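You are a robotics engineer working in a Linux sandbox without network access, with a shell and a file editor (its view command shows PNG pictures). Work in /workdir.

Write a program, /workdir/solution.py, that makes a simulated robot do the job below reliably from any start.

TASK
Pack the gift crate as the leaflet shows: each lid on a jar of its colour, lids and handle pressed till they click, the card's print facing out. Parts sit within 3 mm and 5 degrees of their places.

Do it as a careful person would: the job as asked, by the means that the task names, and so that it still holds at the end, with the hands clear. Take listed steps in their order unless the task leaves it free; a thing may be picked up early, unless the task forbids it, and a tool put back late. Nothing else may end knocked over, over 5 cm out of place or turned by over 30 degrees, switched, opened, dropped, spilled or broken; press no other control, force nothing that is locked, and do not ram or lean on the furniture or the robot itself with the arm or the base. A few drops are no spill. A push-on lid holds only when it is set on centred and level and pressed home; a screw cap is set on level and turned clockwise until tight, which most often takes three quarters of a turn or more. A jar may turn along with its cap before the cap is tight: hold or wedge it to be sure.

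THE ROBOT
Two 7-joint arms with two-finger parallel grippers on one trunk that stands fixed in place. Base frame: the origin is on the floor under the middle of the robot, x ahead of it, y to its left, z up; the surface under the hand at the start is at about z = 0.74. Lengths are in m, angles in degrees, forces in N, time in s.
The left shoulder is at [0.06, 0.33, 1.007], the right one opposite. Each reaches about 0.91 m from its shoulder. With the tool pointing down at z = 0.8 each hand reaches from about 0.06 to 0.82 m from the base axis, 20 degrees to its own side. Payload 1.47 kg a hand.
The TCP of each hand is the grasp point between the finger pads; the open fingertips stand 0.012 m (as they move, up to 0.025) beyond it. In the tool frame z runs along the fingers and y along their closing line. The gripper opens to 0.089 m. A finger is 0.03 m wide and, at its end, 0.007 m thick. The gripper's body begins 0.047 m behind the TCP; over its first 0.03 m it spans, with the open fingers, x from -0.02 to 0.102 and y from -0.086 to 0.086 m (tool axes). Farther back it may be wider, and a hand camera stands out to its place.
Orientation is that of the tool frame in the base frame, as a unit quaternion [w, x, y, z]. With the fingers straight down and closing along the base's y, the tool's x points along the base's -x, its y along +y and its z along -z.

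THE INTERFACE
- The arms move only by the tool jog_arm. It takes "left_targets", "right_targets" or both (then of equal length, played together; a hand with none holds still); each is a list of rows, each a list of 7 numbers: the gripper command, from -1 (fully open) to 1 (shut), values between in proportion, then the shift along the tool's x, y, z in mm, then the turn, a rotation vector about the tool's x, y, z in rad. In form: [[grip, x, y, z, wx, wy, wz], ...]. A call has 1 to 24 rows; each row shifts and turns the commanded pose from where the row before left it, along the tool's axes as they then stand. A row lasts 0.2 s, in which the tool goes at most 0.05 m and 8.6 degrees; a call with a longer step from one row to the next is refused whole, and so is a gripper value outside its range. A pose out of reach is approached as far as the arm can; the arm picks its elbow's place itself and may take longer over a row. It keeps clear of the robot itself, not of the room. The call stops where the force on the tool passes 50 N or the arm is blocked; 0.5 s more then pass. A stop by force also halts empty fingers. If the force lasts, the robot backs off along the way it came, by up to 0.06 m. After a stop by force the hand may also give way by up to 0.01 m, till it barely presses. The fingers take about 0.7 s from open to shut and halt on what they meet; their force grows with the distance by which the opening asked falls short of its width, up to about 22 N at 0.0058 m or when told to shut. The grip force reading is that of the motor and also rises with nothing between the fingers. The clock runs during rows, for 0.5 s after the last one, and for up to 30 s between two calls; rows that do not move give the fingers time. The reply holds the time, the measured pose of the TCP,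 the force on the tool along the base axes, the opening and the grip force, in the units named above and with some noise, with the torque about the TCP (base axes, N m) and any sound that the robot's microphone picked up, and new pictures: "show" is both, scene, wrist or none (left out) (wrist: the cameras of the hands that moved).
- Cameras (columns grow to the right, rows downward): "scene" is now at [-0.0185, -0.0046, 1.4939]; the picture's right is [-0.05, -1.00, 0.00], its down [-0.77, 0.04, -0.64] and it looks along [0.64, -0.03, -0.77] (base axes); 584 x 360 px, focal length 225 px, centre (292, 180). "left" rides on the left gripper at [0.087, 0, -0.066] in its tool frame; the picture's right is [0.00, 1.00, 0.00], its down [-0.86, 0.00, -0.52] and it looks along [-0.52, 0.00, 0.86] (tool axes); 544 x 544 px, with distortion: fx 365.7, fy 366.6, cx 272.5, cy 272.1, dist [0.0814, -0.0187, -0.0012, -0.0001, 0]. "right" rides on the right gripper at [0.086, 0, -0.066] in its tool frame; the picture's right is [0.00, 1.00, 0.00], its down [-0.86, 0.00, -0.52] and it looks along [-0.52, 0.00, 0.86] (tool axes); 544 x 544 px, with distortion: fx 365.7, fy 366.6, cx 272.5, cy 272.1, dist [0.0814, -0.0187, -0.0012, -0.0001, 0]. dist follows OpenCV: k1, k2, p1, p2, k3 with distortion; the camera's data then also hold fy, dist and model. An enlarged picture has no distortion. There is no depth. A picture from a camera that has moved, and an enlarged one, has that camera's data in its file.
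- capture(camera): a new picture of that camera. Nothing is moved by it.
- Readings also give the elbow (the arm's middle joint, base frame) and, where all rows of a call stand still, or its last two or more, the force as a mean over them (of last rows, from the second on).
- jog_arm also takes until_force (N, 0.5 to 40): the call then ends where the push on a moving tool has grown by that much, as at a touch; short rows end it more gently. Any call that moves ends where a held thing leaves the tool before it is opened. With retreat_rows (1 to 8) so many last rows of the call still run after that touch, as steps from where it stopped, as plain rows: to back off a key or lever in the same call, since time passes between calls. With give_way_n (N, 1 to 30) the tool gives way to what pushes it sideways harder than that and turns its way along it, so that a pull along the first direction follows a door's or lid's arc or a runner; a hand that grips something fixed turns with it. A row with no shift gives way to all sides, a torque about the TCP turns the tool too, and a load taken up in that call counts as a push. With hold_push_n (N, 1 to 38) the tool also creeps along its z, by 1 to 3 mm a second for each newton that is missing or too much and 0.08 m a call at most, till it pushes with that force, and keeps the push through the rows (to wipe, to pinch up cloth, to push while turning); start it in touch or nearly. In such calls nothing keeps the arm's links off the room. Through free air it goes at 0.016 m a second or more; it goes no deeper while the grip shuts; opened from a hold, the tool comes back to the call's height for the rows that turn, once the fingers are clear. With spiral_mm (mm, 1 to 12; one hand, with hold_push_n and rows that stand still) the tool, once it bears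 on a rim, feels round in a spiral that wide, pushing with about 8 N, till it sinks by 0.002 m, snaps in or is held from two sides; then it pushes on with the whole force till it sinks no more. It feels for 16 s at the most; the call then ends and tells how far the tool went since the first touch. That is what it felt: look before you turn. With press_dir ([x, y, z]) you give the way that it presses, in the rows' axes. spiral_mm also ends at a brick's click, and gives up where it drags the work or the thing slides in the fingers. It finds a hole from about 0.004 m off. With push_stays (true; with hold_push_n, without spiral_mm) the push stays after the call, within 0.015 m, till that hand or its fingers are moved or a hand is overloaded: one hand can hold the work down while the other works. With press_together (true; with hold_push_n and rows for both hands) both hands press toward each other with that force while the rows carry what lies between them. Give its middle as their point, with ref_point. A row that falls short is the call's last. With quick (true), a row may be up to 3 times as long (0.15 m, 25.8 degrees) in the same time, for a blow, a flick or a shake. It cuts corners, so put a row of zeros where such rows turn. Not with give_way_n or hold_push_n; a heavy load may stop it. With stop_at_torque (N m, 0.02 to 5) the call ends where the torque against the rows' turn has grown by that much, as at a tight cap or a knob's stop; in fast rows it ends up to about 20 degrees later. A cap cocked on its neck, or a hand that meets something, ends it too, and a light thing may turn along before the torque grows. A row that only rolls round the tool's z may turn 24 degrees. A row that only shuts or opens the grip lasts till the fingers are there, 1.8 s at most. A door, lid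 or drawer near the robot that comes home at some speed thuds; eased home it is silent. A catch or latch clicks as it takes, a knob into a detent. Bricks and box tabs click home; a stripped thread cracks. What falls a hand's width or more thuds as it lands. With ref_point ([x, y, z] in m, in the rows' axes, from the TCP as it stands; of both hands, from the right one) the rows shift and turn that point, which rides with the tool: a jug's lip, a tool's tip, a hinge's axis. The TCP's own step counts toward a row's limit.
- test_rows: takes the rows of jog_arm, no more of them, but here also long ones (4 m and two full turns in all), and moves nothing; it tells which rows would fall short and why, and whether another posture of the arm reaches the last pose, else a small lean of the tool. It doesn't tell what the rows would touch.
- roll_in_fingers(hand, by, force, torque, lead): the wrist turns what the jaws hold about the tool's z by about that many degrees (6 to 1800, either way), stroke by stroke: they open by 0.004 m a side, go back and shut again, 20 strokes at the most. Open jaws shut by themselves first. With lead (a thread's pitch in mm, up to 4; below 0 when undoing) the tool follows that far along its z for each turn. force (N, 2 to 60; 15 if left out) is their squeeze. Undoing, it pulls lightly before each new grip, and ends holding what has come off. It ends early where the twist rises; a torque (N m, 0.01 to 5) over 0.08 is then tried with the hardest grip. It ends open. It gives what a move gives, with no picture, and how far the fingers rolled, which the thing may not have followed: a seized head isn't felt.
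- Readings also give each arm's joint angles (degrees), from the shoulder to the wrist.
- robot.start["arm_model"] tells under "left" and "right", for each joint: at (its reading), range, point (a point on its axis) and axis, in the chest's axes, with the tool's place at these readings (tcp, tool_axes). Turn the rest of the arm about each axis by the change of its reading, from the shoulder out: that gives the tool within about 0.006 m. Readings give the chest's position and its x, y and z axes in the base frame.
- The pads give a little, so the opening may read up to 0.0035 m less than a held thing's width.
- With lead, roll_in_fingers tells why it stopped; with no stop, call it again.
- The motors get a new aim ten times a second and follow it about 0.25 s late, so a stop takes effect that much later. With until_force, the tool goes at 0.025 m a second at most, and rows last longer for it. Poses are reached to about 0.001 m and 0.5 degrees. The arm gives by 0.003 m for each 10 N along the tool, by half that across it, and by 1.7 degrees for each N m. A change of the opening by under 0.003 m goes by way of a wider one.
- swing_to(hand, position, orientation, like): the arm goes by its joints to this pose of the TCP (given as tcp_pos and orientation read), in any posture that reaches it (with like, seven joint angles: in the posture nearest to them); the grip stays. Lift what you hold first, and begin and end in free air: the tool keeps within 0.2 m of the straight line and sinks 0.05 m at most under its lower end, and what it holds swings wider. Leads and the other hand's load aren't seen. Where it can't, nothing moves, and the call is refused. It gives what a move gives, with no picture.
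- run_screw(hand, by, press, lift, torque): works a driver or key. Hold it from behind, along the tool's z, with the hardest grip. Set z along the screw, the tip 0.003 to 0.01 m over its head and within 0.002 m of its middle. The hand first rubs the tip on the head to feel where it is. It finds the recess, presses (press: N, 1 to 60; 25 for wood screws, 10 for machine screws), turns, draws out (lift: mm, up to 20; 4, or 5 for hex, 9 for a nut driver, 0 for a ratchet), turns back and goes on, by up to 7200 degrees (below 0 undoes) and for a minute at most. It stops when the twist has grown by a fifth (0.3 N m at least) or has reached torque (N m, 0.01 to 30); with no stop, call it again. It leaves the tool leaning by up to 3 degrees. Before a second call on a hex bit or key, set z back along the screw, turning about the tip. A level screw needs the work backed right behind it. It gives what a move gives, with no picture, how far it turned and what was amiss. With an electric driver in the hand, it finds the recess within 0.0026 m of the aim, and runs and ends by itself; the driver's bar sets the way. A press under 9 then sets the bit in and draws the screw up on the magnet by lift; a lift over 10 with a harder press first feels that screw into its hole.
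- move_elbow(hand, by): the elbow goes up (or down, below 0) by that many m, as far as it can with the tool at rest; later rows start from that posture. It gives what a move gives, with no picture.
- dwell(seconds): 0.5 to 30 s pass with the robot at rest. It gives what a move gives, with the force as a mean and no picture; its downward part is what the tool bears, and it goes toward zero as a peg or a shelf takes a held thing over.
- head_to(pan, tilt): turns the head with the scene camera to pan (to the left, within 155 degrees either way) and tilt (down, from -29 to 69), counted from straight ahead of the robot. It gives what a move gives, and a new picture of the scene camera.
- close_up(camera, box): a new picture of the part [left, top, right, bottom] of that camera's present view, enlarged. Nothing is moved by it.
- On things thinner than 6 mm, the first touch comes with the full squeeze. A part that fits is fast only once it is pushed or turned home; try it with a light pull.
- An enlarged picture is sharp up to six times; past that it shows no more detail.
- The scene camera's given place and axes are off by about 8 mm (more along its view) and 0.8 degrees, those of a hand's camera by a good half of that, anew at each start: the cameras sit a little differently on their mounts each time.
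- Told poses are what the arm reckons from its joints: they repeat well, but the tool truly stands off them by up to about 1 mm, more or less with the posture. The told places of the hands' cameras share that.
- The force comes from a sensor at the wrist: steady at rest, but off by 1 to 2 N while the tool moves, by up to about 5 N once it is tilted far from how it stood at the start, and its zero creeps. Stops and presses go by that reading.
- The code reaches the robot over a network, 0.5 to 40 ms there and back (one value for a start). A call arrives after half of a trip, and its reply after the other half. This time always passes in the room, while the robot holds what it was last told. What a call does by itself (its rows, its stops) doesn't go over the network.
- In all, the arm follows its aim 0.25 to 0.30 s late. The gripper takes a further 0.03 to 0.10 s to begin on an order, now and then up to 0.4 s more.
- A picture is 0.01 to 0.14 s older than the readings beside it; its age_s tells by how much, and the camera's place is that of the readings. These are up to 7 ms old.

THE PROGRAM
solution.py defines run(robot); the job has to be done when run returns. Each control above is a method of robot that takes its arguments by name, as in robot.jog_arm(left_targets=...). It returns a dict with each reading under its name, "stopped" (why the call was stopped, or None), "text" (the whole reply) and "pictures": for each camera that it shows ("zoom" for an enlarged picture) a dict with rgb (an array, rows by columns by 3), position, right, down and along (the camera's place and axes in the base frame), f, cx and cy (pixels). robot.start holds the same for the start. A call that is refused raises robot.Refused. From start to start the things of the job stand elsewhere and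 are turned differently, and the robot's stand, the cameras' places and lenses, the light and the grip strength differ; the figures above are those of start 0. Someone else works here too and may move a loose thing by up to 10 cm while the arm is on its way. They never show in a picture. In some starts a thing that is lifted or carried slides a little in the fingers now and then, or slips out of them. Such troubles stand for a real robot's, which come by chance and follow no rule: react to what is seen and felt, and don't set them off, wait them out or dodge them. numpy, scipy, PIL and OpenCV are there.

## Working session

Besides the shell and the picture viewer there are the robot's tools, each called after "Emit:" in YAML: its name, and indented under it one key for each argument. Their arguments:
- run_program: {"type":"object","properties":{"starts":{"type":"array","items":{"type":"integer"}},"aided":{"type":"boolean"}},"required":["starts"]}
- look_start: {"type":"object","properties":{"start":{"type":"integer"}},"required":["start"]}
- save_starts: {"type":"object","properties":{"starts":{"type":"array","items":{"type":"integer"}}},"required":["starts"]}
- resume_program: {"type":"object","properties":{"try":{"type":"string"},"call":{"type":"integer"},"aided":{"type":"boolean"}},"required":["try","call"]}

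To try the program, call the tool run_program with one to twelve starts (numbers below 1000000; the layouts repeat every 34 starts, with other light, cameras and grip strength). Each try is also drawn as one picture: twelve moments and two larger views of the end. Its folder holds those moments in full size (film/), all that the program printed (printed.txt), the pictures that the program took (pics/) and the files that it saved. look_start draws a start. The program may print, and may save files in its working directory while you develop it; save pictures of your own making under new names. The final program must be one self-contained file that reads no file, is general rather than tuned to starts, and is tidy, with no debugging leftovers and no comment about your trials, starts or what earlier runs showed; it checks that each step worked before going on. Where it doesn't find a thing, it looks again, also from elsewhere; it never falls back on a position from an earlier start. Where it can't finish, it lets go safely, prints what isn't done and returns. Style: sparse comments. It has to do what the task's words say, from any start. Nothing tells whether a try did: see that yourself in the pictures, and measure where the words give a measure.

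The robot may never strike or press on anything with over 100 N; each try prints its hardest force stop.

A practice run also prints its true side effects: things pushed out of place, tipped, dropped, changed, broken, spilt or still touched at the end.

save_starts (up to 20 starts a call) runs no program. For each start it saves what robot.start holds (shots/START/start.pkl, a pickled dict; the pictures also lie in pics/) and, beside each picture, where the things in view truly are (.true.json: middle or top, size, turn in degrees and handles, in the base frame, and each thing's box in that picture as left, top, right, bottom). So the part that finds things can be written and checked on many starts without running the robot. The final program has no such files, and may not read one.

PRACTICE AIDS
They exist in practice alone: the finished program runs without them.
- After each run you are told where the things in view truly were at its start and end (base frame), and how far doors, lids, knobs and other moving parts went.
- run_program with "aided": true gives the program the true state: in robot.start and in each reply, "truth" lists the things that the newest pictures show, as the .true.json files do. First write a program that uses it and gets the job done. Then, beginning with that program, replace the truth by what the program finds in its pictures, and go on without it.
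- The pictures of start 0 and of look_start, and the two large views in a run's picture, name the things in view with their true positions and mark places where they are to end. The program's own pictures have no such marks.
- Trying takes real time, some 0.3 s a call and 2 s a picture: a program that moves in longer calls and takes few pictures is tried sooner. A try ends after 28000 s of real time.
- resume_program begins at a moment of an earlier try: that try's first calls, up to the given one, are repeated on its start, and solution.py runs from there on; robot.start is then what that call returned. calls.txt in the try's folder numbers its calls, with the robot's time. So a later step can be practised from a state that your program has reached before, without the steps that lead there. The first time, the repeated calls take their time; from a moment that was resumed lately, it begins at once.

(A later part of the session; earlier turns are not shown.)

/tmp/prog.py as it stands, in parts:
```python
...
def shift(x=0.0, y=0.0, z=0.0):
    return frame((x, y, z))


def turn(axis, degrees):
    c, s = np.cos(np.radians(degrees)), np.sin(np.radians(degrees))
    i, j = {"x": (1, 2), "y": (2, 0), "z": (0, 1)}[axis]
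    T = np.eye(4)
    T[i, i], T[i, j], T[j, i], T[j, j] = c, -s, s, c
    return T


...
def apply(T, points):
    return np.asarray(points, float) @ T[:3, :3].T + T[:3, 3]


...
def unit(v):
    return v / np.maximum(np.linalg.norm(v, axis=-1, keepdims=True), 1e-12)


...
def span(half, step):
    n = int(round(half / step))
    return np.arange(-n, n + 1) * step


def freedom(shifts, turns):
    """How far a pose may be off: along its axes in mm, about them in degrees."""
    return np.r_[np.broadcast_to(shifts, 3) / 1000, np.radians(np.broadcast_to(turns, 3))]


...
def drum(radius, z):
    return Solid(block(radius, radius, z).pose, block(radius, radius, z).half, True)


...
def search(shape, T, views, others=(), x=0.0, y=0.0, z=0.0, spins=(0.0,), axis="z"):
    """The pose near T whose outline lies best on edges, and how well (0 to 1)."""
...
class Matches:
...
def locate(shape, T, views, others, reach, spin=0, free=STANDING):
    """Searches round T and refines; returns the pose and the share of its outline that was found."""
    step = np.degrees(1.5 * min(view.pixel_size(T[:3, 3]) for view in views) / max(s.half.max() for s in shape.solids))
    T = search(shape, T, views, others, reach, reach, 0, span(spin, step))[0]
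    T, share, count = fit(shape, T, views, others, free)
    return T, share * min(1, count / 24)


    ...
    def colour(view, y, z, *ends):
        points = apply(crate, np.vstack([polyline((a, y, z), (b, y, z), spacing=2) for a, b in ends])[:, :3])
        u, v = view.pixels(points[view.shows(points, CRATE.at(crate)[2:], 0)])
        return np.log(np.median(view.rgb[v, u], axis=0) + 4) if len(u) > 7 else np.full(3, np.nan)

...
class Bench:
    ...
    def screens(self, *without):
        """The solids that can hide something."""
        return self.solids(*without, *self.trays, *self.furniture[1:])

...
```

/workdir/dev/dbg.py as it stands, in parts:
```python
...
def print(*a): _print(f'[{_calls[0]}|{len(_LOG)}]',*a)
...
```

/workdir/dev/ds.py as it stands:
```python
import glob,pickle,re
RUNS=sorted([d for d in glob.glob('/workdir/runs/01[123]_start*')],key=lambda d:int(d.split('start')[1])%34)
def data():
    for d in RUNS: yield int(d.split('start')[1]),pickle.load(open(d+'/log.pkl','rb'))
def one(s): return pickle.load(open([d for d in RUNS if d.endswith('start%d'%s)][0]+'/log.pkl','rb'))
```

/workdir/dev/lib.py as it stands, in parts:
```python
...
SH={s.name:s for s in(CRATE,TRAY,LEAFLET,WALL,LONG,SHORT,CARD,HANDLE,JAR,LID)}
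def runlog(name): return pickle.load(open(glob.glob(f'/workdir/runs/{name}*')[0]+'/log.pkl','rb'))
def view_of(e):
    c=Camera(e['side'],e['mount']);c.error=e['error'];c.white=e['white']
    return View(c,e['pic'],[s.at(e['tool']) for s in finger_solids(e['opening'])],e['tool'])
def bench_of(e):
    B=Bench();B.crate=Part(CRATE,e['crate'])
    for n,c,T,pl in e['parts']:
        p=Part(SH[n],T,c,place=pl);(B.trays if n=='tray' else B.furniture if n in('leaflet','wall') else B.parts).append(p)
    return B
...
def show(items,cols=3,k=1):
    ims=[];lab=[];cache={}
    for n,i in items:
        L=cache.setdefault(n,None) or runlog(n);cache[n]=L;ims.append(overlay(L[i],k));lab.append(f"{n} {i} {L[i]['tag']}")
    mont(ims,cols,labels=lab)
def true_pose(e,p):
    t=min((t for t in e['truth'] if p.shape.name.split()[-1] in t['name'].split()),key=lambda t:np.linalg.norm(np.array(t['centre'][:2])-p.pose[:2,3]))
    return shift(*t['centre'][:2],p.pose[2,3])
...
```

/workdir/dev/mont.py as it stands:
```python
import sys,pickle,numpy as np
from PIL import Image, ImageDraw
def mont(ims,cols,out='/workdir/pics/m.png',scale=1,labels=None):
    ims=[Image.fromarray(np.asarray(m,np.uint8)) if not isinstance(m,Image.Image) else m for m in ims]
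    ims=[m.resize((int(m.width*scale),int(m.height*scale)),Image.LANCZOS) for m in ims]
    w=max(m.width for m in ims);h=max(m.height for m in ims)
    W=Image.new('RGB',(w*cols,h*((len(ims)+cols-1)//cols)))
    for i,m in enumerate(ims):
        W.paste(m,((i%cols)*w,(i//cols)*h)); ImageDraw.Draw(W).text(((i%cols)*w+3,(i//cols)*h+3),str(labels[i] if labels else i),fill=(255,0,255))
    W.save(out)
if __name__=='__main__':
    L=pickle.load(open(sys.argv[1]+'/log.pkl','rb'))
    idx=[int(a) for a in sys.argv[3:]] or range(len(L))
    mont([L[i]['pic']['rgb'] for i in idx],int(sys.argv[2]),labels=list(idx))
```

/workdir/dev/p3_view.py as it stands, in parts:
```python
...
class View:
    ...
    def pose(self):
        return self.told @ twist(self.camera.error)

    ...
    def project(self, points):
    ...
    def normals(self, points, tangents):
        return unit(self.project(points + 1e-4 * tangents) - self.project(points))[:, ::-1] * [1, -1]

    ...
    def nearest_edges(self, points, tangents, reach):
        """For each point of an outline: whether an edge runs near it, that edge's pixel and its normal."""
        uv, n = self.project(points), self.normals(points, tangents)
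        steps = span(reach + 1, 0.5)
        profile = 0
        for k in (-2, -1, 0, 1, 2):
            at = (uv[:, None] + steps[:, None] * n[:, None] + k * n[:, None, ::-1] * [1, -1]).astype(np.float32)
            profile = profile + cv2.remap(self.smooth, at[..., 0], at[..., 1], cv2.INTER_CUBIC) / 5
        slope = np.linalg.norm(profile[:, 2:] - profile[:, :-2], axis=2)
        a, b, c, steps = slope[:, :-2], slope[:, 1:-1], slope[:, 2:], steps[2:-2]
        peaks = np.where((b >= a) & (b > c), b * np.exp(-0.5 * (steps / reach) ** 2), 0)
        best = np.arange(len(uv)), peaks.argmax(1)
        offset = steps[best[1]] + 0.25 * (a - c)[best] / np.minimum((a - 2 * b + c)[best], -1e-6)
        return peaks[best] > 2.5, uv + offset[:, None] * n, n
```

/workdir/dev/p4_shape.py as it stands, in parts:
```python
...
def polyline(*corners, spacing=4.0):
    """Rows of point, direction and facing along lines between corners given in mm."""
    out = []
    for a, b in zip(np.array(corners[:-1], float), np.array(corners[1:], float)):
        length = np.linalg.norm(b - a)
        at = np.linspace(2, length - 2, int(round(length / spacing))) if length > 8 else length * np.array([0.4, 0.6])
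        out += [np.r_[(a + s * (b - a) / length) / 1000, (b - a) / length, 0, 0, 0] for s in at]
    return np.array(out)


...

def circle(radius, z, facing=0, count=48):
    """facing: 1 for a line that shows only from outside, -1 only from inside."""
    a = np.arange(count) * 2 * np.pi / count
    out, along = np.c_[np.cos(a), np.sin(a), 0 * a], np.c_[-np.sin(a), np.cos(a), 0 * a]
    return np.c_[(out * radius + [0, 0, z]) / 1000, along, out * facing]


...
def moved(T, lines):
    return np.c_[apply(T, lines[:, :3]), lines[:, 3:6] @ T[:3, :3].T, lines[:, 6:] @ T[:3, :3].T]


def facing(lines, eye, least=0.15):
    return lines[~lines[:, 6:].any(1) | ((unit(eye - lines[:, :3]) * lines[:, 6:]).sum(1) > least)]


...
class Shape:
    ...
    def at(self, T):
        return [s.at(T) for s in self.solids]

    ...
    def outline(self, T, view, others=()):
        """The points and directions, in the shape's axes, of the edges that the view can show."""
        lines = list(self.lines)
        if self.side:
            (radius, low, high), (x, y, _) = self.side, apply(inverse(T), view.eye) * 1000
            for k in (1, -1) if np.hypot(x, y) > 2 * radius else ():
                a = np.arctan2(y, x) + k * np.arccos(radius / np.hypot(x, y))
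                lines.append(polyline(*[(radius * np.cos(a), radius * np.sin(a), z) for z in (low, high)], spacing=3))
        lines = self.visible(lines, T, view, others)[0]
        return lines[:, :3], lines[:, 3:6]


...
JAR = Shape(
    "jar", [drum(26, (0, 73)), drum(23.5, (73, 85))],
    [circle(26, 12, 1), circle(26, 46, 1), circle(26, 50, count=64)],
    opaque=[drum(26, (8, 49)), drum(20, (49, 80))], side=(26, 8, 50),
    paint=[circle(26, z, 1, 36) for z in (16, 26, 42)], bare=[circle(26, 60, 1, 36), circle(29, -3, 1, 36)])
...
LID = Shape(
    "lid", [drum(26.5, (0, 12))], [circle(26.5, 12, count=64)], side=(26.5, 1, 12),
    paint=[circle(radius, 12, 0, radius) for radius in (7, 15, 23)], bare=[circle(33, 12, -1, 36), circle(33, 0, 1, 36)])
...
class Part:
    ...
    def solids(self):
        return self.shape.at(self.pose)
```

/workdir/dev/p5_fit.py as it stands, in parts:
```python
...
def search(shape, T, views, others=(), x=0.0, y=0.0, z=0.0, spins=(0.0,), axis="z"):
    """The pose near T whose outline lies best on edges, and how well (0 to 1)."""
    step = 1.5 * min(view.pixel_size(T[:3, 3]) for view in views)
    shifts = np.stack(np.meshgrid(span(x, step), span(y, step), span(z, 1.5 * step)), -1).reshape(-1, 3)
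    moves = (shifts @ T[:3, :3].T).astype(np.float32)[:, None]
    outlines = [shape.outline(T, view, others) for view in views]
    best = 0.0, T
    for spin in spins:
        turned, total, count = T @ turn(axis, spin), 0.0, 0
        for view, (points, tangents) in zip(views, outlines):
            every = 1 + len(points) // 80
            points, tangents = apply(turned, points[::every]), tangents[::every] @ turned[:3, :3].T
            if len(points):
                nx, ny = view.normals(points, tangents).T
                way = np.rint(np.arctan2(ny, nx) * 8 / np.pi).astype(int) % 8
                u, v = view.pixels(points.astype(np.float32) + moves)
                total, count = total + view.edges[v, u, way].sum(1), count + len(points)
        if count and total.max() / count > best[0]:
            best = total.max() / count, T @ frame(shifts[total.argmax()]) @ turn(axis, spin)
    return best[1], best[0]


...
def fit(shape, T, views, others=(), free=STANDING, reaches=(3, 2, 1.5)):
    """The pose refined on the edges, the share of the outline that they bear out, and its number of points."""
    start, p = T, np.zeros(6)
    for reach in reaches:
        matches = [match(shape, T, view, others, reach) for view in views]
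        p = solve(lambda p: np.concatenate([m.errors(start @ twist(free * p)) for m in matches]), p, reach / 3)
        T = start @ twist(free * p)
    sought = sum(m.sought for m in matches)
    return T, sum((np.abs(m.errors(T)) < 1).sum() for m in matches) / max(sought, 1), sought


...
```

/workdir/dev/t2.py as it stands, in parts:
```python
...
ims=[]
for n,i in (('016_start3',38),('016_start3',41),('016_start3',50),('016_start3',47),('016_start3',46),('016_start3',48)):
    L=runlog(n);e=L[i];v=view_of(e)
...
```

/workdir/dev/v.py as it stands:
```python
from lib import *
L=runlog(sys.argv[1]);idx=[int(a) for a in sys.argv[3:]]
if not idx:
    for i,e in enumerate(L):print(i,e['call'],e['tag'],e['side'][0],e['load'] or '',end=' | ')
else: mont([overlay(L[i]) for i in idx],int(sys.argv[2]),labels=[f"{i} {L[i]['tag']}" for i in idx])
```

View /workdir/pics/m.png

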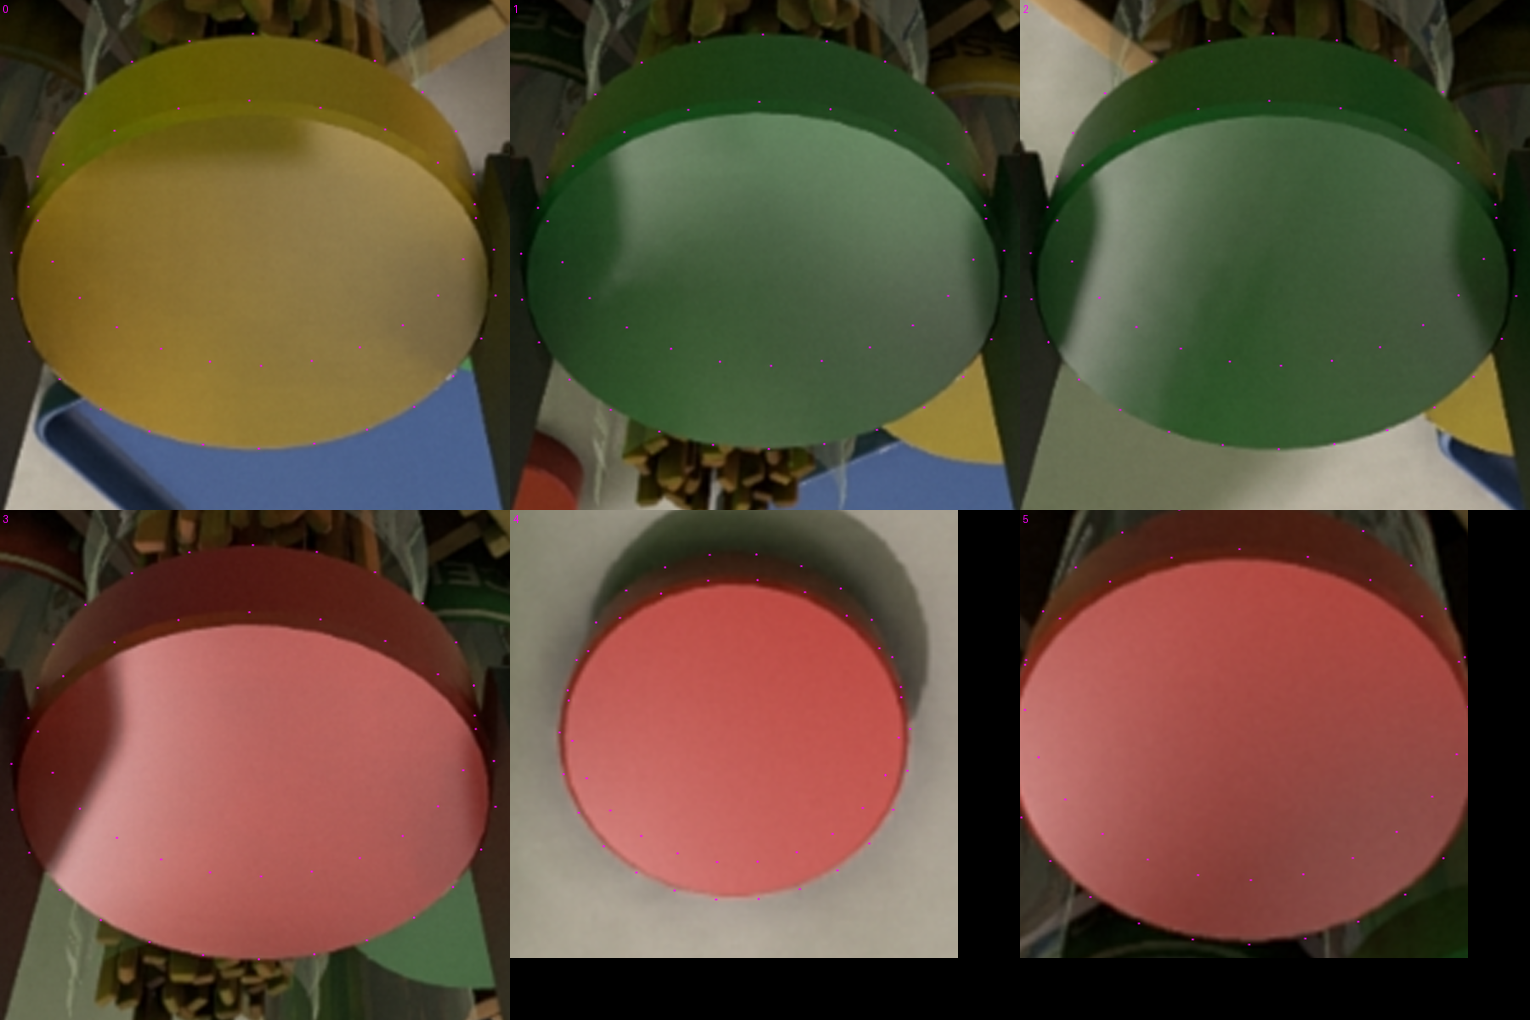

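```bash
cd /workdir/dev; cat t6.py; cp -r /workdir/dev /tmp/dev_bak1; python t6.py 2>&1 | tail -25
```

```text
from lib import *
for s in [int(a) for a in sys.argv[1:]] or [int(d.split('start')[1]) for d in RUNS]:
    L,cams,V,C=calibrated(s);P=true_parts(L);t=time.time();R=[p for p in P if p.shape in(JAR,LID)];others=[x for p in P if p not in R and p.shape is not TRAY for x in p.solids]
    ex=[];seen={p:[] for p in R}
    for i in (1,2,3,4,9,10,15,16):
        for f in spot(V[i],others,ground_of(P)):
            p=min(R,key=lambda p:gap(p,f))
            if gap(p,f)<.025 and p.shape is f.shape and p.colour==f.colour:seen[p].append((i,f.quality))
            else: ex.append((i,f))
    un=[c for c in COLOURS if sum(p.shape is LID and p.colour==c for p in R)<2][0]
    cand=[e for e in ex if e[1].shape is LID and e[1].colour==un];b=max(cand,key=lambda e:e[1].quality)[1] if cand else None
    odd=[e for e in ex if not(e in cand and gap(e[1],b)<.03)]
    print(s,'unl',len(ex)-len(odd),'FP',[(i,str(f),f.pose[:2,3].round(2).tolist(),round(float(f.quality),2)) for i,f in odd],'noscene',[str(p) for p in R if not any(i<5 for i,q in seen[p])],'none',[(str(p),p.pose[:2,3].round(2).tolist()) for p in R if not seen[p]],'weak',[(str(p),round(float(max(q for i,q in seen[p])),2)) for p in R if seen[p] and max(q for i,q in seen[p])<.6],flush=True)
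0 unl 3 FP [] noscene ['red jar'] none [] weak []
1 unl 3 FP [] noscene [] none [] weak []
2 unl 4 FP [] noscene [] none [] weak []
3 unl 3 FP [] noscene [] none [] weak []
4 unl 3 FP [] noscene [] none [] weak []
5 unl 3 FP [] noscene [] none [] weak []
6 unl 3 FP [] noscene [] none [] weak []
7 unl 4 FP [] noscene ['yellow jar'] none [('yellow jar', [0.4, -0.08])] weak []
8 unl 2 FP [] noscene [] none [] weak []
9 unl 4 FP [] noscene [] none [] weak []
44 unl 3 FP [] noscene [] none [] weak []
45 unl 2 FP [] noscene [] none [] weak []
46 unl 1 FP [] noscene ['green lid'] none [('green lid', [0.68, -0.55])] weak []
47 unl 2 FP [] noscene [] none [] weak [('red jar', 0.47)]
14 unl 4 FP [] noscene [] none [] weak []
49 unl 3 FP [] noscene [] none [] weak []
50 unl 3 FP [] noscene [] none [] weak []
51 unl 3 FP [] noscene [] none [] weak []
52 unl 2 FP [] noscene [] none [] weak []
53 unl 2 FP [] noscene [] none [] weak []
```

```bash
cd /workdir/dev; diff -rq /tmp/dev_bak1 /workdir/dev | grep -v pycache; grep -n "nearest_edges\|\.outline(" p*.py lib.py
```

```text
p3_view.py:114:    def nearest_edges(self, points, tangents, reach):
p5_fit.py:10:    outlines = [shape.outline(T, view, others) for view in views]
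p5_fit.py:41:    points, tangents = shape.outline(T, view, others)
p5_fit.py:44:    found, pixels, normals = view.nearest_edges(apply(T, points), tangents @ T[:3, :3].T, reach)
lib.py:73:        im=draw(v,apply(p.pose,p.shape.outline(p.pose,v,B.screens(p)+own)[0]),(255,0,255),im,k)
lib.py:75:        T=e['tool']@e['grasp'];im=draw(v,apply(T,SH[e['load'][0]].outline(T,v)[0]),(0,255,255),im,k)
```

```bash
cd /workdir/dev; python - <<'E'
import re
def sub(f,a,b,c=1):
    s=open(f).read();assert a in s,(f,a);open(f,'w').write(s.replace(a,b) if c==0 else s.replace(a,b,c))
sub('p3_view.py','''    def nearest_edges(self, points, tangents, reach):
        """For each point of an outline: whether an edge runs near it, that edge's pixel and its normal."""
        uv, n = self.project(points), self.normals(points, tangents)
        steps = span(reach + 1, 0.5)
''','''    def nearest_edges(self, points, tangents, white, reach):
        """For each point of an outline: whether an edge (or a white line) runs near it, its pixel and its normal."""
        uv, n = self.project(points), self.normals(points, tangents)
        steps = span(reach + 2.5, 0.5)
''')
sub('p3_view.py','''        slope = np.linalg.norm(profile[:, 2:] - profile[:, :-2], axis=2)
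        a, b, c, steps = slope[:, :-2], slope[:, 1:-1], slope[:, 2:], steps[2:-2]
''','''        slope, blue = np.linalg.norm(profile[:, 5:-3] - profile[:, 3:-5], axis=2), profile[..., 2]
        ridge = blue[:, 4:-4] - 0.5 * (blue[:, 8:] + blue[:, :-8]) - 0.25 * np.abs(blue[:, 8:] - blue[:, :-8])
        strength = np.where(white[:, None], ridge, slope)
        a, b, c, steps = strength[:, :-2], strength[:, 1:-1], strength[:, 2:], steps[5:-5]
''')
sub('p4_shape.py','"""Rows of point, direction and facing along lines between corners given in mm."""','"""Rows of point, direction, facing and whiteness along lines between corners given in mm."""')
sub('p4_shape.py','(b - a) / length, 0, 0, 0]','(b - a) / length, 0, 0, 0, 0]')
sub('p4_shape.py','def circle(radius, z, facing=0, count=48):','def circle(radius, z, facing=0, count=48, white=False):')
sub('p4_shape.py','along, out * facing]','along, out * facing, 0 * a + white]')
sub('p4_shape.py','lines[:, 6:] @ T[:3, :3].T]','lines[:, 6:9] @ T[:3, :3].T, lines[:, 9]]')
sub('p4_shape.py','lines[~lines[:, 6:].any(1) | ((unit(eye - lines[:, :3]) * lines[:, 6:]).sum(1) > least)]','lines[~lines[:, 6:9].any(1) | ((unit(eye - lines[:, :3]) * lines[:, 6:9]).sum(1) > least)]')
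sub('p4_shape.py','"""The points and directions, in the shape\'s axes, of the edges that the view can show."""','"""The points, directions and whiteness, in the shape\'s axes, of the edges that the view can show."""')
sub('p4_shape.py','return lines[:, :3], lines[:, 3:6]\n','return lines[:, :3], lines[:, 3:6], lines[:, 9] > 0\n')
sub('p5_fit.py','for view, (points, tangents) in zip(views, outlines):','for view, (points, tangents, _) in zip(views, outlines):')
sub('p5_fit.py','points, tangents = shape.outline(T, view, others)','points, tangents, white = shape.outline(T, view, others)')
sub('p5_fit.py','tangents @ T[:3, :3].T, reach)','tangents @ T[:3, :3].T, white, reach)')
E
cat > t9.py <<'E'
from lib import *
from dataclasses import replace
def variant(lines,side=(26,8,50)): return replace(JAR,lines=lines,side=side)
VS={'old':JAR,'stripe':variant([circle(26,47,1,96,True)]),'two':variant([circle(26,47,1,96,True),circle(26,11,1,64,True)]),
 'two+top':variant([circle(26,47,1,96,True),circle(26,11,1,64,True),circle(26,50,count=48)]),'tall':variant([circle(26,47,1,96,True),circle(26,11,1,64,True)],(26,8,70))}
res={k:{} for k in VS}
for n in ('016_start11','016_start3'):
  L=runlog(n)
  for i,e in enumerate(L[:57]):
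    if e['tag'] in('line_up','pack','fetch') and i>18 and not(e['load'] and e['load'][0]!='lid'):
        B=bench_of(e);v=view_of(e)
        p=min((p for p in B.parts if p.shape in(JAR,LID)),key=lambda p:np.linalg.norm(p.pose[:2,3]-e['tool'][:2,3])-p.pose[2,3]*.1)
        if p.shape is not JAR: continue
        own=SH[e['load'][0]].at(e['tool']@e['grasp']) if e['load'] else []
        Tt=true_pose(e,p);row=[]
        for k,sh in VS.items():
            T,share=locate(sh,p.pose,[v],B.screens(p)+own,.004)
            d=((T-Tt)[:3,3]@e['tool'][:3,:3]*1000)[:2];res[k].setdefault(e['tag'],[]).append(d);row.append(f"{k} {d[0]:4.1f} {d[1]:4.1f} {share:.2f}")
        print(i,e['tag'][:5],p.colour[:3],' | '.join(row))
for k in res: print(k,{t:(np.mean(d,0).round(2),np.std(d,0).round(2)) for t,d in res[k].items()})
E
python t9.py
```

```text
19 fetch yel old  0.3 -0.2 0.73 | stripe -0.0 -0.2 0.78 | two -0.1 -0.2 0.64 | two+top -0.0 -0.3 0.70 | tall -0.0 -0.1 0.64
21 pack yel old  2.0 -0.3 0.69 | stripe -0.5 -0.5 0.60 | two -0.0 -0.6 0.72 | two+top  1.6 -0.4 0.59 | tall -0.5 -0.5 0.26
22 fetch gre old -0.9  0.8 0.82 | stripe -0.9  0.8 0.91 | two -0.9  0.8 0.77 | two+top -0.9  0.8 0.72 | tall -0.8  0.9 0.74
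24 pack gre old -0.6  0.2 0.74 | stripe -0.7 -0.1 0.73 | two -1.0  0.2 0.34 | two+top -0.7  0.2 0.74 | tall -1.0  0.1 0.04
25 fetch yel old -0.5 -0.0 0.73 | stripe -0.6  0.2 0.76 | two -0.6  0.2 0.70 | two+top -0.5  0.1 0.75 | tall -0.5  0.1 0.71
27 pack yel old  2.3 -0.1 0.64 | stripe  0.1 -0.3 0.72 | two  0.1 -0.4 0.03 | two+top  2.4 -0.1 0.51 | tall -0.2 -0.3 0.65
28 fetch red old -0.2 -0.2 0.75 | stripe -0.4 -0.3 0.74 | two -0.1 -0.3 0.66 | two+top -0.3 -0.2 0.68 | tall -0.3 -0.3 0.74
30 pack red old  0.4  0.0 0.73 | stripe  0.1 -0.0 0.70 | two -0.3 -0.1 0.54 | two+top  0.1  0.1 0.56 | tall -0.3 -0.1 0.47
31 fetch gre old  0.1 -0.6 0.87 | stripe -0.0 -0.6 0.84 | two -0.0 -0.6 0.77 | two+top -0.1 -0.5 0.72 | tall  0.0 -0.6 0.79
33 pack gre old -0.0 -0.2 0.64 | stripe -0.4 -0.2 0.70 | two -0.4 -0.2 0.60 | two+top -0.1 -0.3 0.62 | tall -0.2 -0.2 0.00
34 fetch red old  0.7 -0.7 0.88 | stripe  0.4 -0.7 0.91 | two  0.4 -0.7 0.71 | two+top  0.4 -0.7 0.76 | tall  0.4 -0.7 0.65
36 pack red old  0.5 -0.6 0.72 | stripe -0.2 -0.6 0.60 | two -1.3  0.0 0.44 | two+top  1.8 -0.5 0.65 | tall -0.4 -0.6 0.48
38 line_ yel old  0.3  0.4 0.65 | stripe -0.1  0.5 0.51 | two -0.0  0.5 0.44 | two+top  0.3  0.3 0.67 | tall  0.3  0.4 0.71
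41 line_ gre old  0.0  0.4 0.71 | stripe -0.1  0.4 0.87 | two -0.3  0.4 0.78 | two+top -0.3  0.4 0.63 | tall -0.4  0.4 0.79
44 line_ yel old  0.2  0.8 0.36 | stripe  0.9  0.7 0.52 | two  1.4  0.7 0.59 | two+top -0.2  0.7 0.43 | tall  1.4  0.7 0.66
47 line_ red old  1.8  1.0 0.78 | stripe -0.6  1.0 0.65 | two -0.5  0.9 0.28 | two+top  1.8  1.0 0.57 | tall -0.5  0.9 0.68
19 fetch yel old -0.5 -0.3 0.79 | stripe -0.8 -0.3 0.87 | two -0.8 -0.3 0.67 | two+top -0.8 -0.3 0.70 | tall -0.7 -0.4 0.69
21 pack yel old  1.5 -0.3 0.77 | stripe  1.3 -0.3 0.49 | two  0.9 -0.3 0.54 | two+top  1.2 -0.3 0.62 | tall  0.9 -0.3 0.63
22 fetch gre old  0.0  0.1 0.77 | stripe -0.6  0.1 0.97 | two -0.7  0.1 0.79 | two+top -0.4  0.1 0.63 | tall -0.6  0.1 0.86
24 pack gre old  1.7 -0.7 0.71 | stripe -0.9 -0.6 0.62 | two -0.9 -0.6 0.55 | two+top -0.7 -0.6 0.34 | tall -0.8 -0.6 0.55
25 fetch yel old -0.6  0.2 0.64 | stripe -0.6  0.1 0.78 | two -0.7  0.1 0.62 | two+top -0.6  0.1 0.68 | tall -0.6  0.1 0.66
27 pack yel old  0.9  0.3 0.68 | stripe -1.1  0.1 0.65 | two -1.2  0.1 0.56 | two+top -1.1  0.1 0.63 | tall -1.0  0.1 0.32
28 fetch red old  0.1 -0.1 0.53 | stripe -0.2 -0.1 0.84 | two -0.6 -0.1 0.51 | two+top -0.1 -0.0 0.70 | tall -0.4 -0.1 0.71
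30 pack red old  0.4  0.2 0.57 | stripe  0.1  0.1 0.70 | two -0.0  0.1 0.57 | two+top  0.2  0.2 0.47 | tall -0.4  0.1 0.47
31 fetch gre old -0.5 -0.1 0.72 | stripe -0.4  0.1 0.93 | two -0.4  0.1 0.72 | two+top -0.5  0.1 0.73 | tall -0.4  0.2 0.72
33 pack gre old -1.0 -0.1 0.49 | stripe -1.1  0.1 0.61 | two -0.9 -0.0 0.00 | two+top -1.1 -0.1 0.52 | tall -1.1  0.0 0.54
34 fetch red old -0.6  0.1 0.83 | stripe -0.8  0.1 0.95 | two -0.8  0.1 0.80 | two+top -0.9  0.1 0.75 | tall -0.8  0.1 0.74
36 pack red old -0.4 -0.2 0.57 | stripe -0.3 -0.4 0.78 | two -0.3 -0.3 0.75 | two+top -0.5 -0.5 0.26 | tall -0.6 -0.3 0.44
38 line_ yel old -0.1 -0.0 0.68 | stripe -0.4  0.1 0.45 | two -0.1  0.0 0.39 | two+top -0.0 -0.1 0.60 | tall -0.0  0.0 0.32
41 line_ gre old  0.6  0.1 0.69 | stripe  0.3 -0.0 0.78 | two  0.6  0.0 0.32 | two+top  0.4  0.1 0.68 | tall  0.4 -0.0 0.80
44 line_ yel old -2.2 -0.9 0.60 | stripe -3.7 -0.3 0.41 | two  1.2 -0.3 0.50 | two+top -0.7 -0.4 0.44 | tall  1.3 -0.3 0.61
47 line_ red old -0.1  0.6 0.77 | stripe -0.8  0.6 0.56 | two -0.6  0.6 0.60 | two+top -0.5  0.5 0.64 | tall -0.8  0.5 0.61
50 line_ gre old -0.2 -0.2 0.81 | stripe -0.1 -0.2 0.69 | two -0.3 -0.2 0.59 | two+top -0.2 -0.2 0.53 | tall -0.3 -0.2 0.16
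53 line_ red old  0.3  0.1 0.79 | stripe  0.1  0.1 0.78 | two -0.2  0.1 0.67 | two+top -0.1  0.2 0.67 | tall -0.0  0.1 0.81
old {'fetch': (array([-0.2 , -0.09]), array([0.44, 0.37])), 'pack': (array([ 0.62, -0.15]), array([1.  , 0.28])), 'line_up': (array([0.05, 0.23]), array([0.93, 0.51]))}
stripe {'fetch': (array([-0.4 , -0.06]), array([0.37, 0.38])), 'pack': (array([-0.29, -0.21]), array([0.65, 0.25])), 'line_up': (array([-0.45,  0.28]), array([1.18, 0.39]))}
two {'fetch': (array([-0.44, -0.05]), array([0.38, 0.38])), 'pack': (array([-0.45, -0.17]), array([0.62, 0.25])), 'line_up': (array([0.12, 0.27]), array([0.66, 0.39]))}
two+top {'fetch': (array([-0.38, -0.06]), array([0.37, 0.38])), 'pack': (array([ 0.26, -0.18]), array([1.15, 0.27])), 'line_up': (array([0.05, 0.24]), array([0.66, 0.41]))}
tall {'fetch': (array([-0.4 , -0.06]), array([0.37, 0.39])), 'pack': (array([-0.46, -0.2 ]), array([0.51, 0.26])), 'line_up': (array([0.14, 0.25]), array([0.69, 0.38]))}
```

```bash
cd /workdir/dev; python - <<'E'
def sub(f,a,b,c=1):
    s=open(f).read();assert a in s,(f,a);open(f,'w').write(s.replace(a,b,c))
sub('p5_fit.py','''    start, p = T, np.zeros(6)
    for reach''','''    start, p = T, np.zeros(6)
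    free = free * [1, 1, 1, 1, 1, not shape.side]
    for reach''')
E
cat > t9.py <<'E'
from lib import *
from dataclasses import replace
def variant(lines,side=(26,8,50)): return replace(JAR,lines=lines,side=side)
VS={'old':JAR,'stripe':variant([circle(26,46.5,1,96,True)]),'two':variant([circle(26,46.5,1,96,True),circle(26,11,1,48,True)]),
 'rim':variant([circle(26,46.5,1,96,True),circle(24.3,85,1,64)],(26,8,70)),'tall':variant([circle(26,46.5,1,96,True)],(26,8,70))}
res={k:{} for k in VS};rng=np.random.default_rng(0)
for n in ('016_start11','016_start3'):
  L=runlog(n)
  for i,e in enumerate(L[:57]):
    if e['tag'] in('line_up','pack','fetch') and i>18 and not(e['load'] and e['load'][0]!='lid'):
        B=bench_of(e);v=view_of(e)
        p=min((p for p in B.parts if p.shape in(JAR,LID)),key=lambda p:np.linalg.norm(p.pose[:2,3]-e['tool'][:2,3])-p.pose[2,3]*.1)
        if p.shape is not JAR: continue
        own=SH[e['load'][0]].at(e['tool']@e['grasp']) if e['load'] else []
        Tt=true_pose(e,p);row=[]
        for k,sh in VS.items():
          for mode in 'sf':
           for r in range(6):
            T0=shift(*rng.uniform(-.003,.003,2))@Tt
            T,share=locate(sh,T0,[v],B.screens(p)+own,.004) if mode=='s' else fit(sh,T0,[v],B.screens(p)+own,reaches=(8,4,2,1.5))[:2]
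            d=((T-Tt)[:3,3]@e['tool'][:3,:3]*1000)[:2];res[k].setdefault(e['tag']+mode,[]).append([*d,share])
for k in res:
    print(k)
    for t,d in sorted(res[k].items()): d=np.array(d);print('   ',t,np.mean(d,0).round(2),np.std(d,0).round(2),'bad',(np.hypot(d[:,0],d[:,1])>1.6).mean().round(2),'minshare',d[:,2].min().round(2))
E
python t9.py
```

```text
old
    fetchf [ 0.17 -0.09  0.83] [0.65 0.38 0.06] bad 0.08 minshare 0.62
    fetchs [ 0.05 -0.09  0.85] [0.41 0.38 0.04] bad 0.0 minshare 0.78
    line_upf [0.48 0.19 0.77] [0.58 0.65 0.09] bad 0.1 minshare 0.44
    line_ups [0.56 0.31 0.79] [0.63 0.41 0.05] bad 0.12 minshare 0.64
    packf [ 0.71 -0.12  0.72] [0.82 0.47 0.07] bad 0.19 minshare 0.4
    packs [ 0.64 -0.14  0.76] [0.7  0.28 0.06] bad 0.15 minshare 0.62
stripe
    fetchf [-0.38 -0.11  0.84] [0.67 0.4  0.09] bad 0.03 minshare 0.46
    fetchs [-0.49 -0.08  0.85] [0.37 0.37 0.07] bad 0.0 minshare 0.76
    line_upf [-0.31  0.26  0.72] [1.3  0.79 0.14] bad 0.27 minshare 0.32
    line_ups [-0.28  0.33  0.72] [0.7  0.42 0.12] bad 0.12 minshare 0.47
    packf [-0.4  -0.21  0.7 ] [0.64 0.47 0.08] bad 0.03 minshare 0.42
    packs [-0.4  -0.25  0.7 ] [0.45 0.27 0.08] bad 0.0 minshare 0.38
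two
    fetchf [-0.42 -0.08  0.75] [0.47 0.38 0.08] bad 0.0 minshare 0.56
    fetchs [-0.48 -0.08  0.76] [0.37 0.37 0.07] bad 0.0 minshare 0.65
    line_upf [-0.34  0.25  0.65] [1.17 0.55 0.13] bad 0.22 minshare 0.29
    line_ups [-0.1   0.23  0.67] [0.69 0.42 0.11] bad 0.05 minshare 0.42
    packf [-0.36 -0.26  0.65] [0.63 0.29 0.07] bad 0.01 minshare 0.44
    packs [-0.36 -0.24  0.65] [0.51 0.27 0.07] bad 0.0 minshare 0.45
rim
    fetchf [-0.43 -0.1   0.73] [0.9  0.53 0.1 ] bad 0.07 minshare 0.24
    fetchs [-0.6  -0.1   0.74] [0.59 0.38 0.07] bad 0.04 minshare 0.51
    line_upf [-0.6   0.32  0.7 ] [1.   0.62 0.1 ] bad 0.25 minshare 0.43
    line_ups [-0.45  0.35  0.72] [0.94 0.48 0.09] bad 0.18 minshare 0.52
    packf [-0.53 -0.16  0.61] [0.88 0.38 0.07] bad 0.14 minshare 0.44
    packs [-0.31 -0.23  0.64] [0.52 0.31 0.06] bad 0.01 minshare 0.48
tall
    fetchf [-0.49 -0.08  0.82] [0.37 0.37 0.06] bad 0.0 minshare 0.71
    fetchs [-0.49 -0.08  0.83] [0.37 0.37 0.06] bad 0.0 minshare 0.71
    line_upf [-0.24  0.21  0.75] [0.99 0.6  0.14] bad 0.22 minshare 0.38
    line_ups [-0.01  0.26  0.78] [0.48 0.37 0.11] bad 0.02 minshare 0.58
    packf [-0.36 -0.22  0.71] [0.55 0.3  0.08] bad 0.01 minshare 0.4
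    packs [-0.39 -0.23  0.72] [0.42 0.29 0.08] bad 0.0 minshare 0.59
```

```bash
cd /workdir/dev; python - <<'E'
def sub(f,a,b,c=1):
    s=open(f).read();assert a in s,(f,a);open(f,'w').write(s.replace(a,b,c))
sub('p4_shape.py','''    [circle(26, 12, 1), circle(26, 46, 1), circle(26, 50, count=64)],
    opaque=[drum(26, (8, 49)), drum(20, (49, 80))], side=(26, 8, 50),''','''    [circle(26, 47.4, 1, 96, white=True)], opaque=[drum(26, (8, 49)), drum(20, (49, 80))], side=(26, 8, 70),''')
sub('p4_shape.py','[circle(26.5, 12, count=64)], side=(26.5, 1, 12)','[circle(25.8, 12, count=64), circle(26.5, 0, 1)], side=(26.5, 1, 11)')
E
python t6.py 0 1 3 4 7 8 44 45 46 47 > /tmp/a.txt & python t6.py 2 5 6 9 14 49 50 51 52 53 > /tmp/b.txt; wait; cat /tmp/a.txt /tmp/b.txt
```

```text
0 unl 3 FP [] noscene ['red jar'] none [] weak []
1 unl 3 FP [] noscene [] none [] weak []
3 unl 3 FP [] noscene [] none [] weak []
4 unl 3 FP [] noscene [] none [] weak []
7 unl 4 FP [] noscene [] none [] weak [('yellow jar', 0.38)]
8 unl 2 FP [] noscene [] none [] weak []
44 unl 3 FP [] noscene [] none [] weak []
45 unl 2 FP [] noscene [] none [] weak []
46 unl 1 FP [] noscene [] none [] weak []
47 unl 2 FP [] noscene [] none [] weak [('red jar', 0.35)]
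2 unl 4 FP [] noscene [] none [] weak []
5 unl 3 FP [] noscene [] none [] weak []
6 unl 3 FP [] noscene [] none [] weak []
9 unl 4 FP [] noscene [] none [] weak []
14 unl 4 FP [] noscene [] none [] weak []
49 unl 3 FP [] noscene [] none [] weak []
50 unl 3 FP [] noscene [] none [] weak []
51 unl 3 FP [] noscene [] none [] weak []
52 unl 2 FP [] noscene [] none [] weak []
53 unl 2 FP [] noscene [] none [] weak []
```

```bash
cd /workdir/dev; python - <<'E'
def sub(f,a,b,c=1):
    s=open(f).read();assert a in s,(f,a);open(f,'w').write(s.replace(a,b,c))
sub('p4_shape.py','''    [circle(26, 47.4, 1, 96, white=True)], opaque=[drum(26, (8, 49)), drum(20, (49, 80))], side=(26, 8, 70),''','''    [circle(26, 47.4, 1, 96, white=True), circle(26, 10.6, 1, 32, white=True)],
    opaque=[drum(26, (8, 49)), drum(20, (49, 80))], side=(26, 8, 70),''')
E
cat > t10.py <<'E'
from lib import *
IN=freedom((4,.3,4),(.3,6,.1))
def in_hand(shape,T,view):
    best=None
    for tilt in (0,5,-5,10,-10,16,-16,24,-24):
        c=T@shift(z=shape.solids[0].half[2])@turn('y',tilt)@shift(z=-shape.solids[0].half[2])
        c=search(shape,c,[view],(),.005,0,.006)[0]
        c,share,n=fit(shape,c,[view],(),IN)
        if best is None or share>best[1]+.05: best=c,share,tilt
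    return best
rng=np.random.default_rng(0)
for n in sys.argv[1:]:
  L=runlog(n)
  for i,e in enumerate(L):
    if e['load'] and e['load'][0] in('jar','lid'):
        T=e['tool']@e['grasp'];sh=SH[e['load'][0]];v=view_of(e);h=[[0,0,{'jar':.0425,'lid':.006}[sh.name]]]
        t=min(e['truth'],key=lambda t:np.linalg.norm(np.array(t['centre'])-apply(T,h)[0]),default=None)
        f=lambda T:((np.array(t['centre'])-apply(T,h)[0])@e['tool'][:3,:3]*1000).round(1)
        if not t or np.abs(f(T)).max()>20: continue
        t0=time.time();M,share,tilt=in_hand(sh,T,v);dt=time.time()-t0
        P=T@shift(.003,0,-.004)@turn('y',3);M2=in_hand(sh,P,v)[0]
        print(i,sh.name,'prior',f(T),'fit',f(M),f(M2),'tilt',t['tilt'],round(np.degrees(np.arccos(M[2,2])),1),round(np.degrees(np.arccos(M2[2,2])),1),'ext',round((t['foot_top_z'][1]-t['foot_top_z'][0])*1000),round(share,2),tilt,round(dt,2))
E
python t10.py 016_start11 016_start3
```

```text
20 jar prior [ 0.3  0.8 -0.3] fit [-1.6  0.3  2. ] [-1.5  0.4  1.7] tilt 0 0.4 0.3 ext 85 1.0 0 0.2
23 jar prior [ 0.4 -1.1 -0.4] fit [-0.5 -0.6  1.5] [-0.5 -0.6  1.6] tilt 0 0.5 0.5 ext 85 0.97 0 0.19
26 jar prior [0.2 0.3 0.1] fit [-0.9  0.2  1.6] [-0.8  0.2  1.5] tilt 0 0.6 0.6 ext 85 0.98 0 0.19
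29 jar prior [-0.2  0.2  0.2] fit [-1.1  0.1  2.3] [-1.   0.1  2. ] tilt 0 1.1 1.0 ext 86 0.98 0 0.2
32 jar prior [-1.8  0.2  0.1] fit [-1.3  0.3  1.2] [-0.9  0.3  0.5] tilt 0 0.8 0.6 ext 85 0.88 0 0.19
35 jar prior [-0.9  0.3  0.8] fit [-1.3  0.2  2.1] [-0.2  0.3 -1.5] tilt 0 0.6 2.9 ext 85 0.94 0 0.19
38 lid prior [ 0.2 -0.2 -0.4] fit [ 0.6 -0.1 -0.2] [ 0.5 -0.1 -0.1] tilt 0 0.9 1.0 ext 13 0.82 0 0.2
41 lid prior [ 0.4 -0.9 -1.5] fit [ 1.8 -0.9 -0.6] [ 1.6 -0.9 -0.4] tilt 0 0.3 0.2 ext 14 0.75 0 0.2
47 lid prior [ 0.6 -0.1 -0.6] fit [ 0.7 -0.2  0.3] [ 0.3 -0.2  0.7] tilt 1 0.7 0.9 ext 14 0.78 0 0.19
48 lid prior [ 1.1 -0.8 -0.9] fit [ 0.6 -0.8  1. ] [ 0.7 -0.8  1. ] tilt 3 1.9 2.0 ext 17 0.87 -5 0.18
49 lid prior [ 1.2 -0.9 -1.4] fit [ 0.4 -1.   0.8] [ 0.5 -0.9  0.7] tilt 13 11.6 11.8 ext 30 0.84 -5 0.18
50 lid prior [ 1.1 -1.3 -1.8] fit [-0.3 -1.5  1.1] [ 0.9 -1.1 -0.1] tilt 6 9.0 7.4 ext 21 0.74 -5 0.19
51 lid prior [ 1.  -1.3 -1.6] fit [ 0.3 -1.5  0.6] [ 0.4 -1.4  0.5] tilt 7 8.3 8.2 ext 21 0.79 -10 0.2
54 lid prior [ 0.4 -0.6 -0.9] fit [-0.3 -0.7  1.4] [-0.1 -0.7  1.2] tilt 13 12.0 12.3 ext 29 0.86 -5 0.2
57 lid prior [ 0.8 -1.  -1.5] fit [-0.2 -1.2  1.1] [-0.1 -1.2  1. ] tilt 13 11.8 12.0 ext 30 0.87 -5 0.2
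58 lid prior [-0.2 -0.1 -1.7] fit [-0.6 -0.2  0.1] [-0.5 -0.2  0.1] tilt 14 12.3 12.4 ext 29 0.78 -10 0.21
20 jar prior [-0.   0.2  1.6] fit [-1.2  0.2  2.5] [-1.   0.2  2.3] tilt 0 0.4 0.3 ext 85 0.98 0 0.21
23 jar prior [-0.5  0.4  0.2] fit [-1.6  0.   2.1] [-1.6  0.   2. ] tilt 0 0.9 0.9 ext 86 1.0 0 0.2
26 jar prior [0.6 0.1 1.1] fit [-1.  -0.   1.4] [-0.8 -0.   0.9] tilt 0 1.1 1.0 ext 85 0.98 0 0.21
29 jar prior [ 0.5 -0.1 -0.8] fit [-0.8 -0.1  1.6] [ 0.3 -0.1 -2.6] tilt 0 1.1 3.5 ext 85 0.94 0 0.2
32 jar prior [ 1.7 -0.2 -0. ] fit [-0.7 -0.3  1.8] [-0.5 -0.2  1.4] tilt 0 1.2 1.2 ext 86 0.95 0 0.21
35 jar prior [0.4 0.6 0.1] fit [-1.1  0.6  2. ] [-0.9  0.6  1.7] tilt 1 1.0 0.9 ext 86 0.98 0 0.22
38 lid prior [-0.   0.2 -0.1] fit [0.3 0.2 0.4] [0.  0.2 0.7] tilt 0 0.7 0.9 ext 13 0.83 0 0.21
41 lid prior [-0.1 -0.  -0.6] fit [ 0.6  0.  -0.7] [-0.2 -0.  -0. ] tilt 0 0.4 1.0 ext 13 0.73 0 0.2
47 lid prior [ 0.4 -0.2 -0.6] fit [-0.  -0.2  0.5] [-0.2 -0.2  0.6] tilt 0 1.1 1.2 ext 13 0.76 0 0.21
50 lid prior [-0.3  0.  -0.3] fit [ 0.7  0.1 -0.4] [ 0.6  0.1 -0.3] tilt 0 0.4 0.5 ext 12 0.82 0 0.21
53 lid prior [ 0.5 -0.4 -0.1] fit [ 1.1 -0.4  0.3] [ 1.  -0.4  0.4] tilt 1 0.1 0.2 ext 14 0.86 0 0.2
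```

```bash
cd /workdir/dev; cat > t11.py <<'E'
from lib import *
from dataclasses import replace
IN=freedom((4,.3,4),(.3,6,.1))
D={'jar':[],'lid':[]}
for n in ('016_start11','016_start3'):
  for i,e in enumerate(runlog(n)):
    if e['load'] and e['load'][0] in D and e['tag']=='line_up':
        T=e['tool']@e['grasp'];h=[[0,0,{'jar':.0425,'lid':.006}[e['load'][0]]]]
        t=min(e['truth'],key=lambda t:np.linalg.norm(np.array(t['centre'])-apply(T,h)[0]))
        if np.linalg.norm(t['centre']-apply(T,h)[0])<.01 and t['tilt']<2: D[e['load'][0]].append((e,view_of(e),T,h,t))
def ev(name,sh):
    R=[]
    for e,v,T,h,t in D[name]:
        M,share,_=fit(sh,search(sh,T,[v],(),.003,0,.003)[0],[v],(),IN)
        R.append([*((np.array(t['centre'])-apply(M,h)[0])@e['tool'][:3,:3]*1000),np.degrees((e['tool'][:3,0]@M[:3,2])-(e['tool'][:3,0]@T[:3,2])),share])
    return np.mean(R,0).round(2),np.std(R,0).round(2)
for r in (26.3,26.5):
  for z in (47,47.4):
    for lo in (10.6,11.5):
        print(r,z,lo,*ev('jar',replace(JAR,lines=[circle(r,z,1,96,True),circle(r,lo,1,32,True)],side=(r,8,70))))
for r in (25.5,25.8):
  for rb,zb in ((26.5,0),(26.5,.5),(26.3,0)):
        print(r,rb,zb,*ev('lid',replace(LID,lines=[circle(r,12,count=64),circle(rb,zb,1)])))
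E
python t11.py
```

```text
26.3 47 10.6 [0.04 0.08 0.67 0.24 0.96] [0.34 0.31 0.42 0.19 0.03]
26.3 47 11.5 [ 0.24  0.08 -0.02 -0.47  0.97] [0.31 0.32 0.5  0.18 0.03]
26.3 47.4 10.6 [-0.01  0.08  0.53  0.53  0.97] [0.32 0.31 0.38 0.21 0.03]
26.3 47.4 11.5 [ 0.14  0.08 -0.06 -0.13  0.97] [0.32 0.31 0.45 0.18 0.03]
26.5 47 10.6 [ 0.77  0.07 -0.23  0.03  0.96] [0.31 0.32 0.48 0.19 0.03]
26.5 47 11.5 [ 0.97  0.07 -0.92 -0.68  0.97] [0.31 0.32 0.53 0.18 0.03]
26.5 47.4 10.6 [ 0.69  0.07 -0.31  0.33  0.97] [0.3  0.32 0.37 0.19 0.03]
26.5 47.4 11.5 [ 0.89  0.07 -1.   -0.36  0.97] [0.3  0.32 0.5  0.17 0.03]
25.5 26.5 0 [-0.   -0.21  0.59 -0.25  0.95] [0.38 0.32 0.26 0.2  0.03]
25.5 26.5 0.5 [ 0.01 -0.21  0.6  -0.25  0.84] [0.43 0.32 0.29 0.19 0.03]
25.5 26.3 0 [-0.26 -0.21  0.81 -0.46  0.88] [0.42 0.31 0.32 0.19 0.05]
25.8 26.5 0 [ 0.72 -0.2  -0.04 -0.43  0.79] [0.51 0.33 0.44 0.29 0.04]
25.8 26.5 0.5 [ 1.25 -0.18 -0.5  -0.02  0.77] [0.41 0.33 0.27 0.23 0.01]
25.8 26.3 0 [ 1.22 -0.19 -0.47 -0.04  0.77] [0.41 0.33 0.26 0.22 0.01]
```

```bash
cd /workdir/dev; python - <<'E'
def sub(f,a,b,c=1):
    s=open(f).read();assert a in s,(f,a);open(f,'w').write(s.replace(a,b,c))
sub('p4_shape.py','[circle(26, 47.4, 1, 96, white=True), circle(26, 10.6, 1, 32, white=True)]','[circle(26.3, 47.3, 1, 96, white=True), circle(26.3, 11.4, 1, 32, white=True)]')
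sub('p4_shape.py','side=(26, 8, 70)','side=(26.3, 8, 70)')
sub('p4_shape.py','circle(25.8, 12, count=64)','circle(25.5, 12, count=64)')
E
python v.py 016_start3 3 11 14 56 59 57 60
```

```text
(no output)
```

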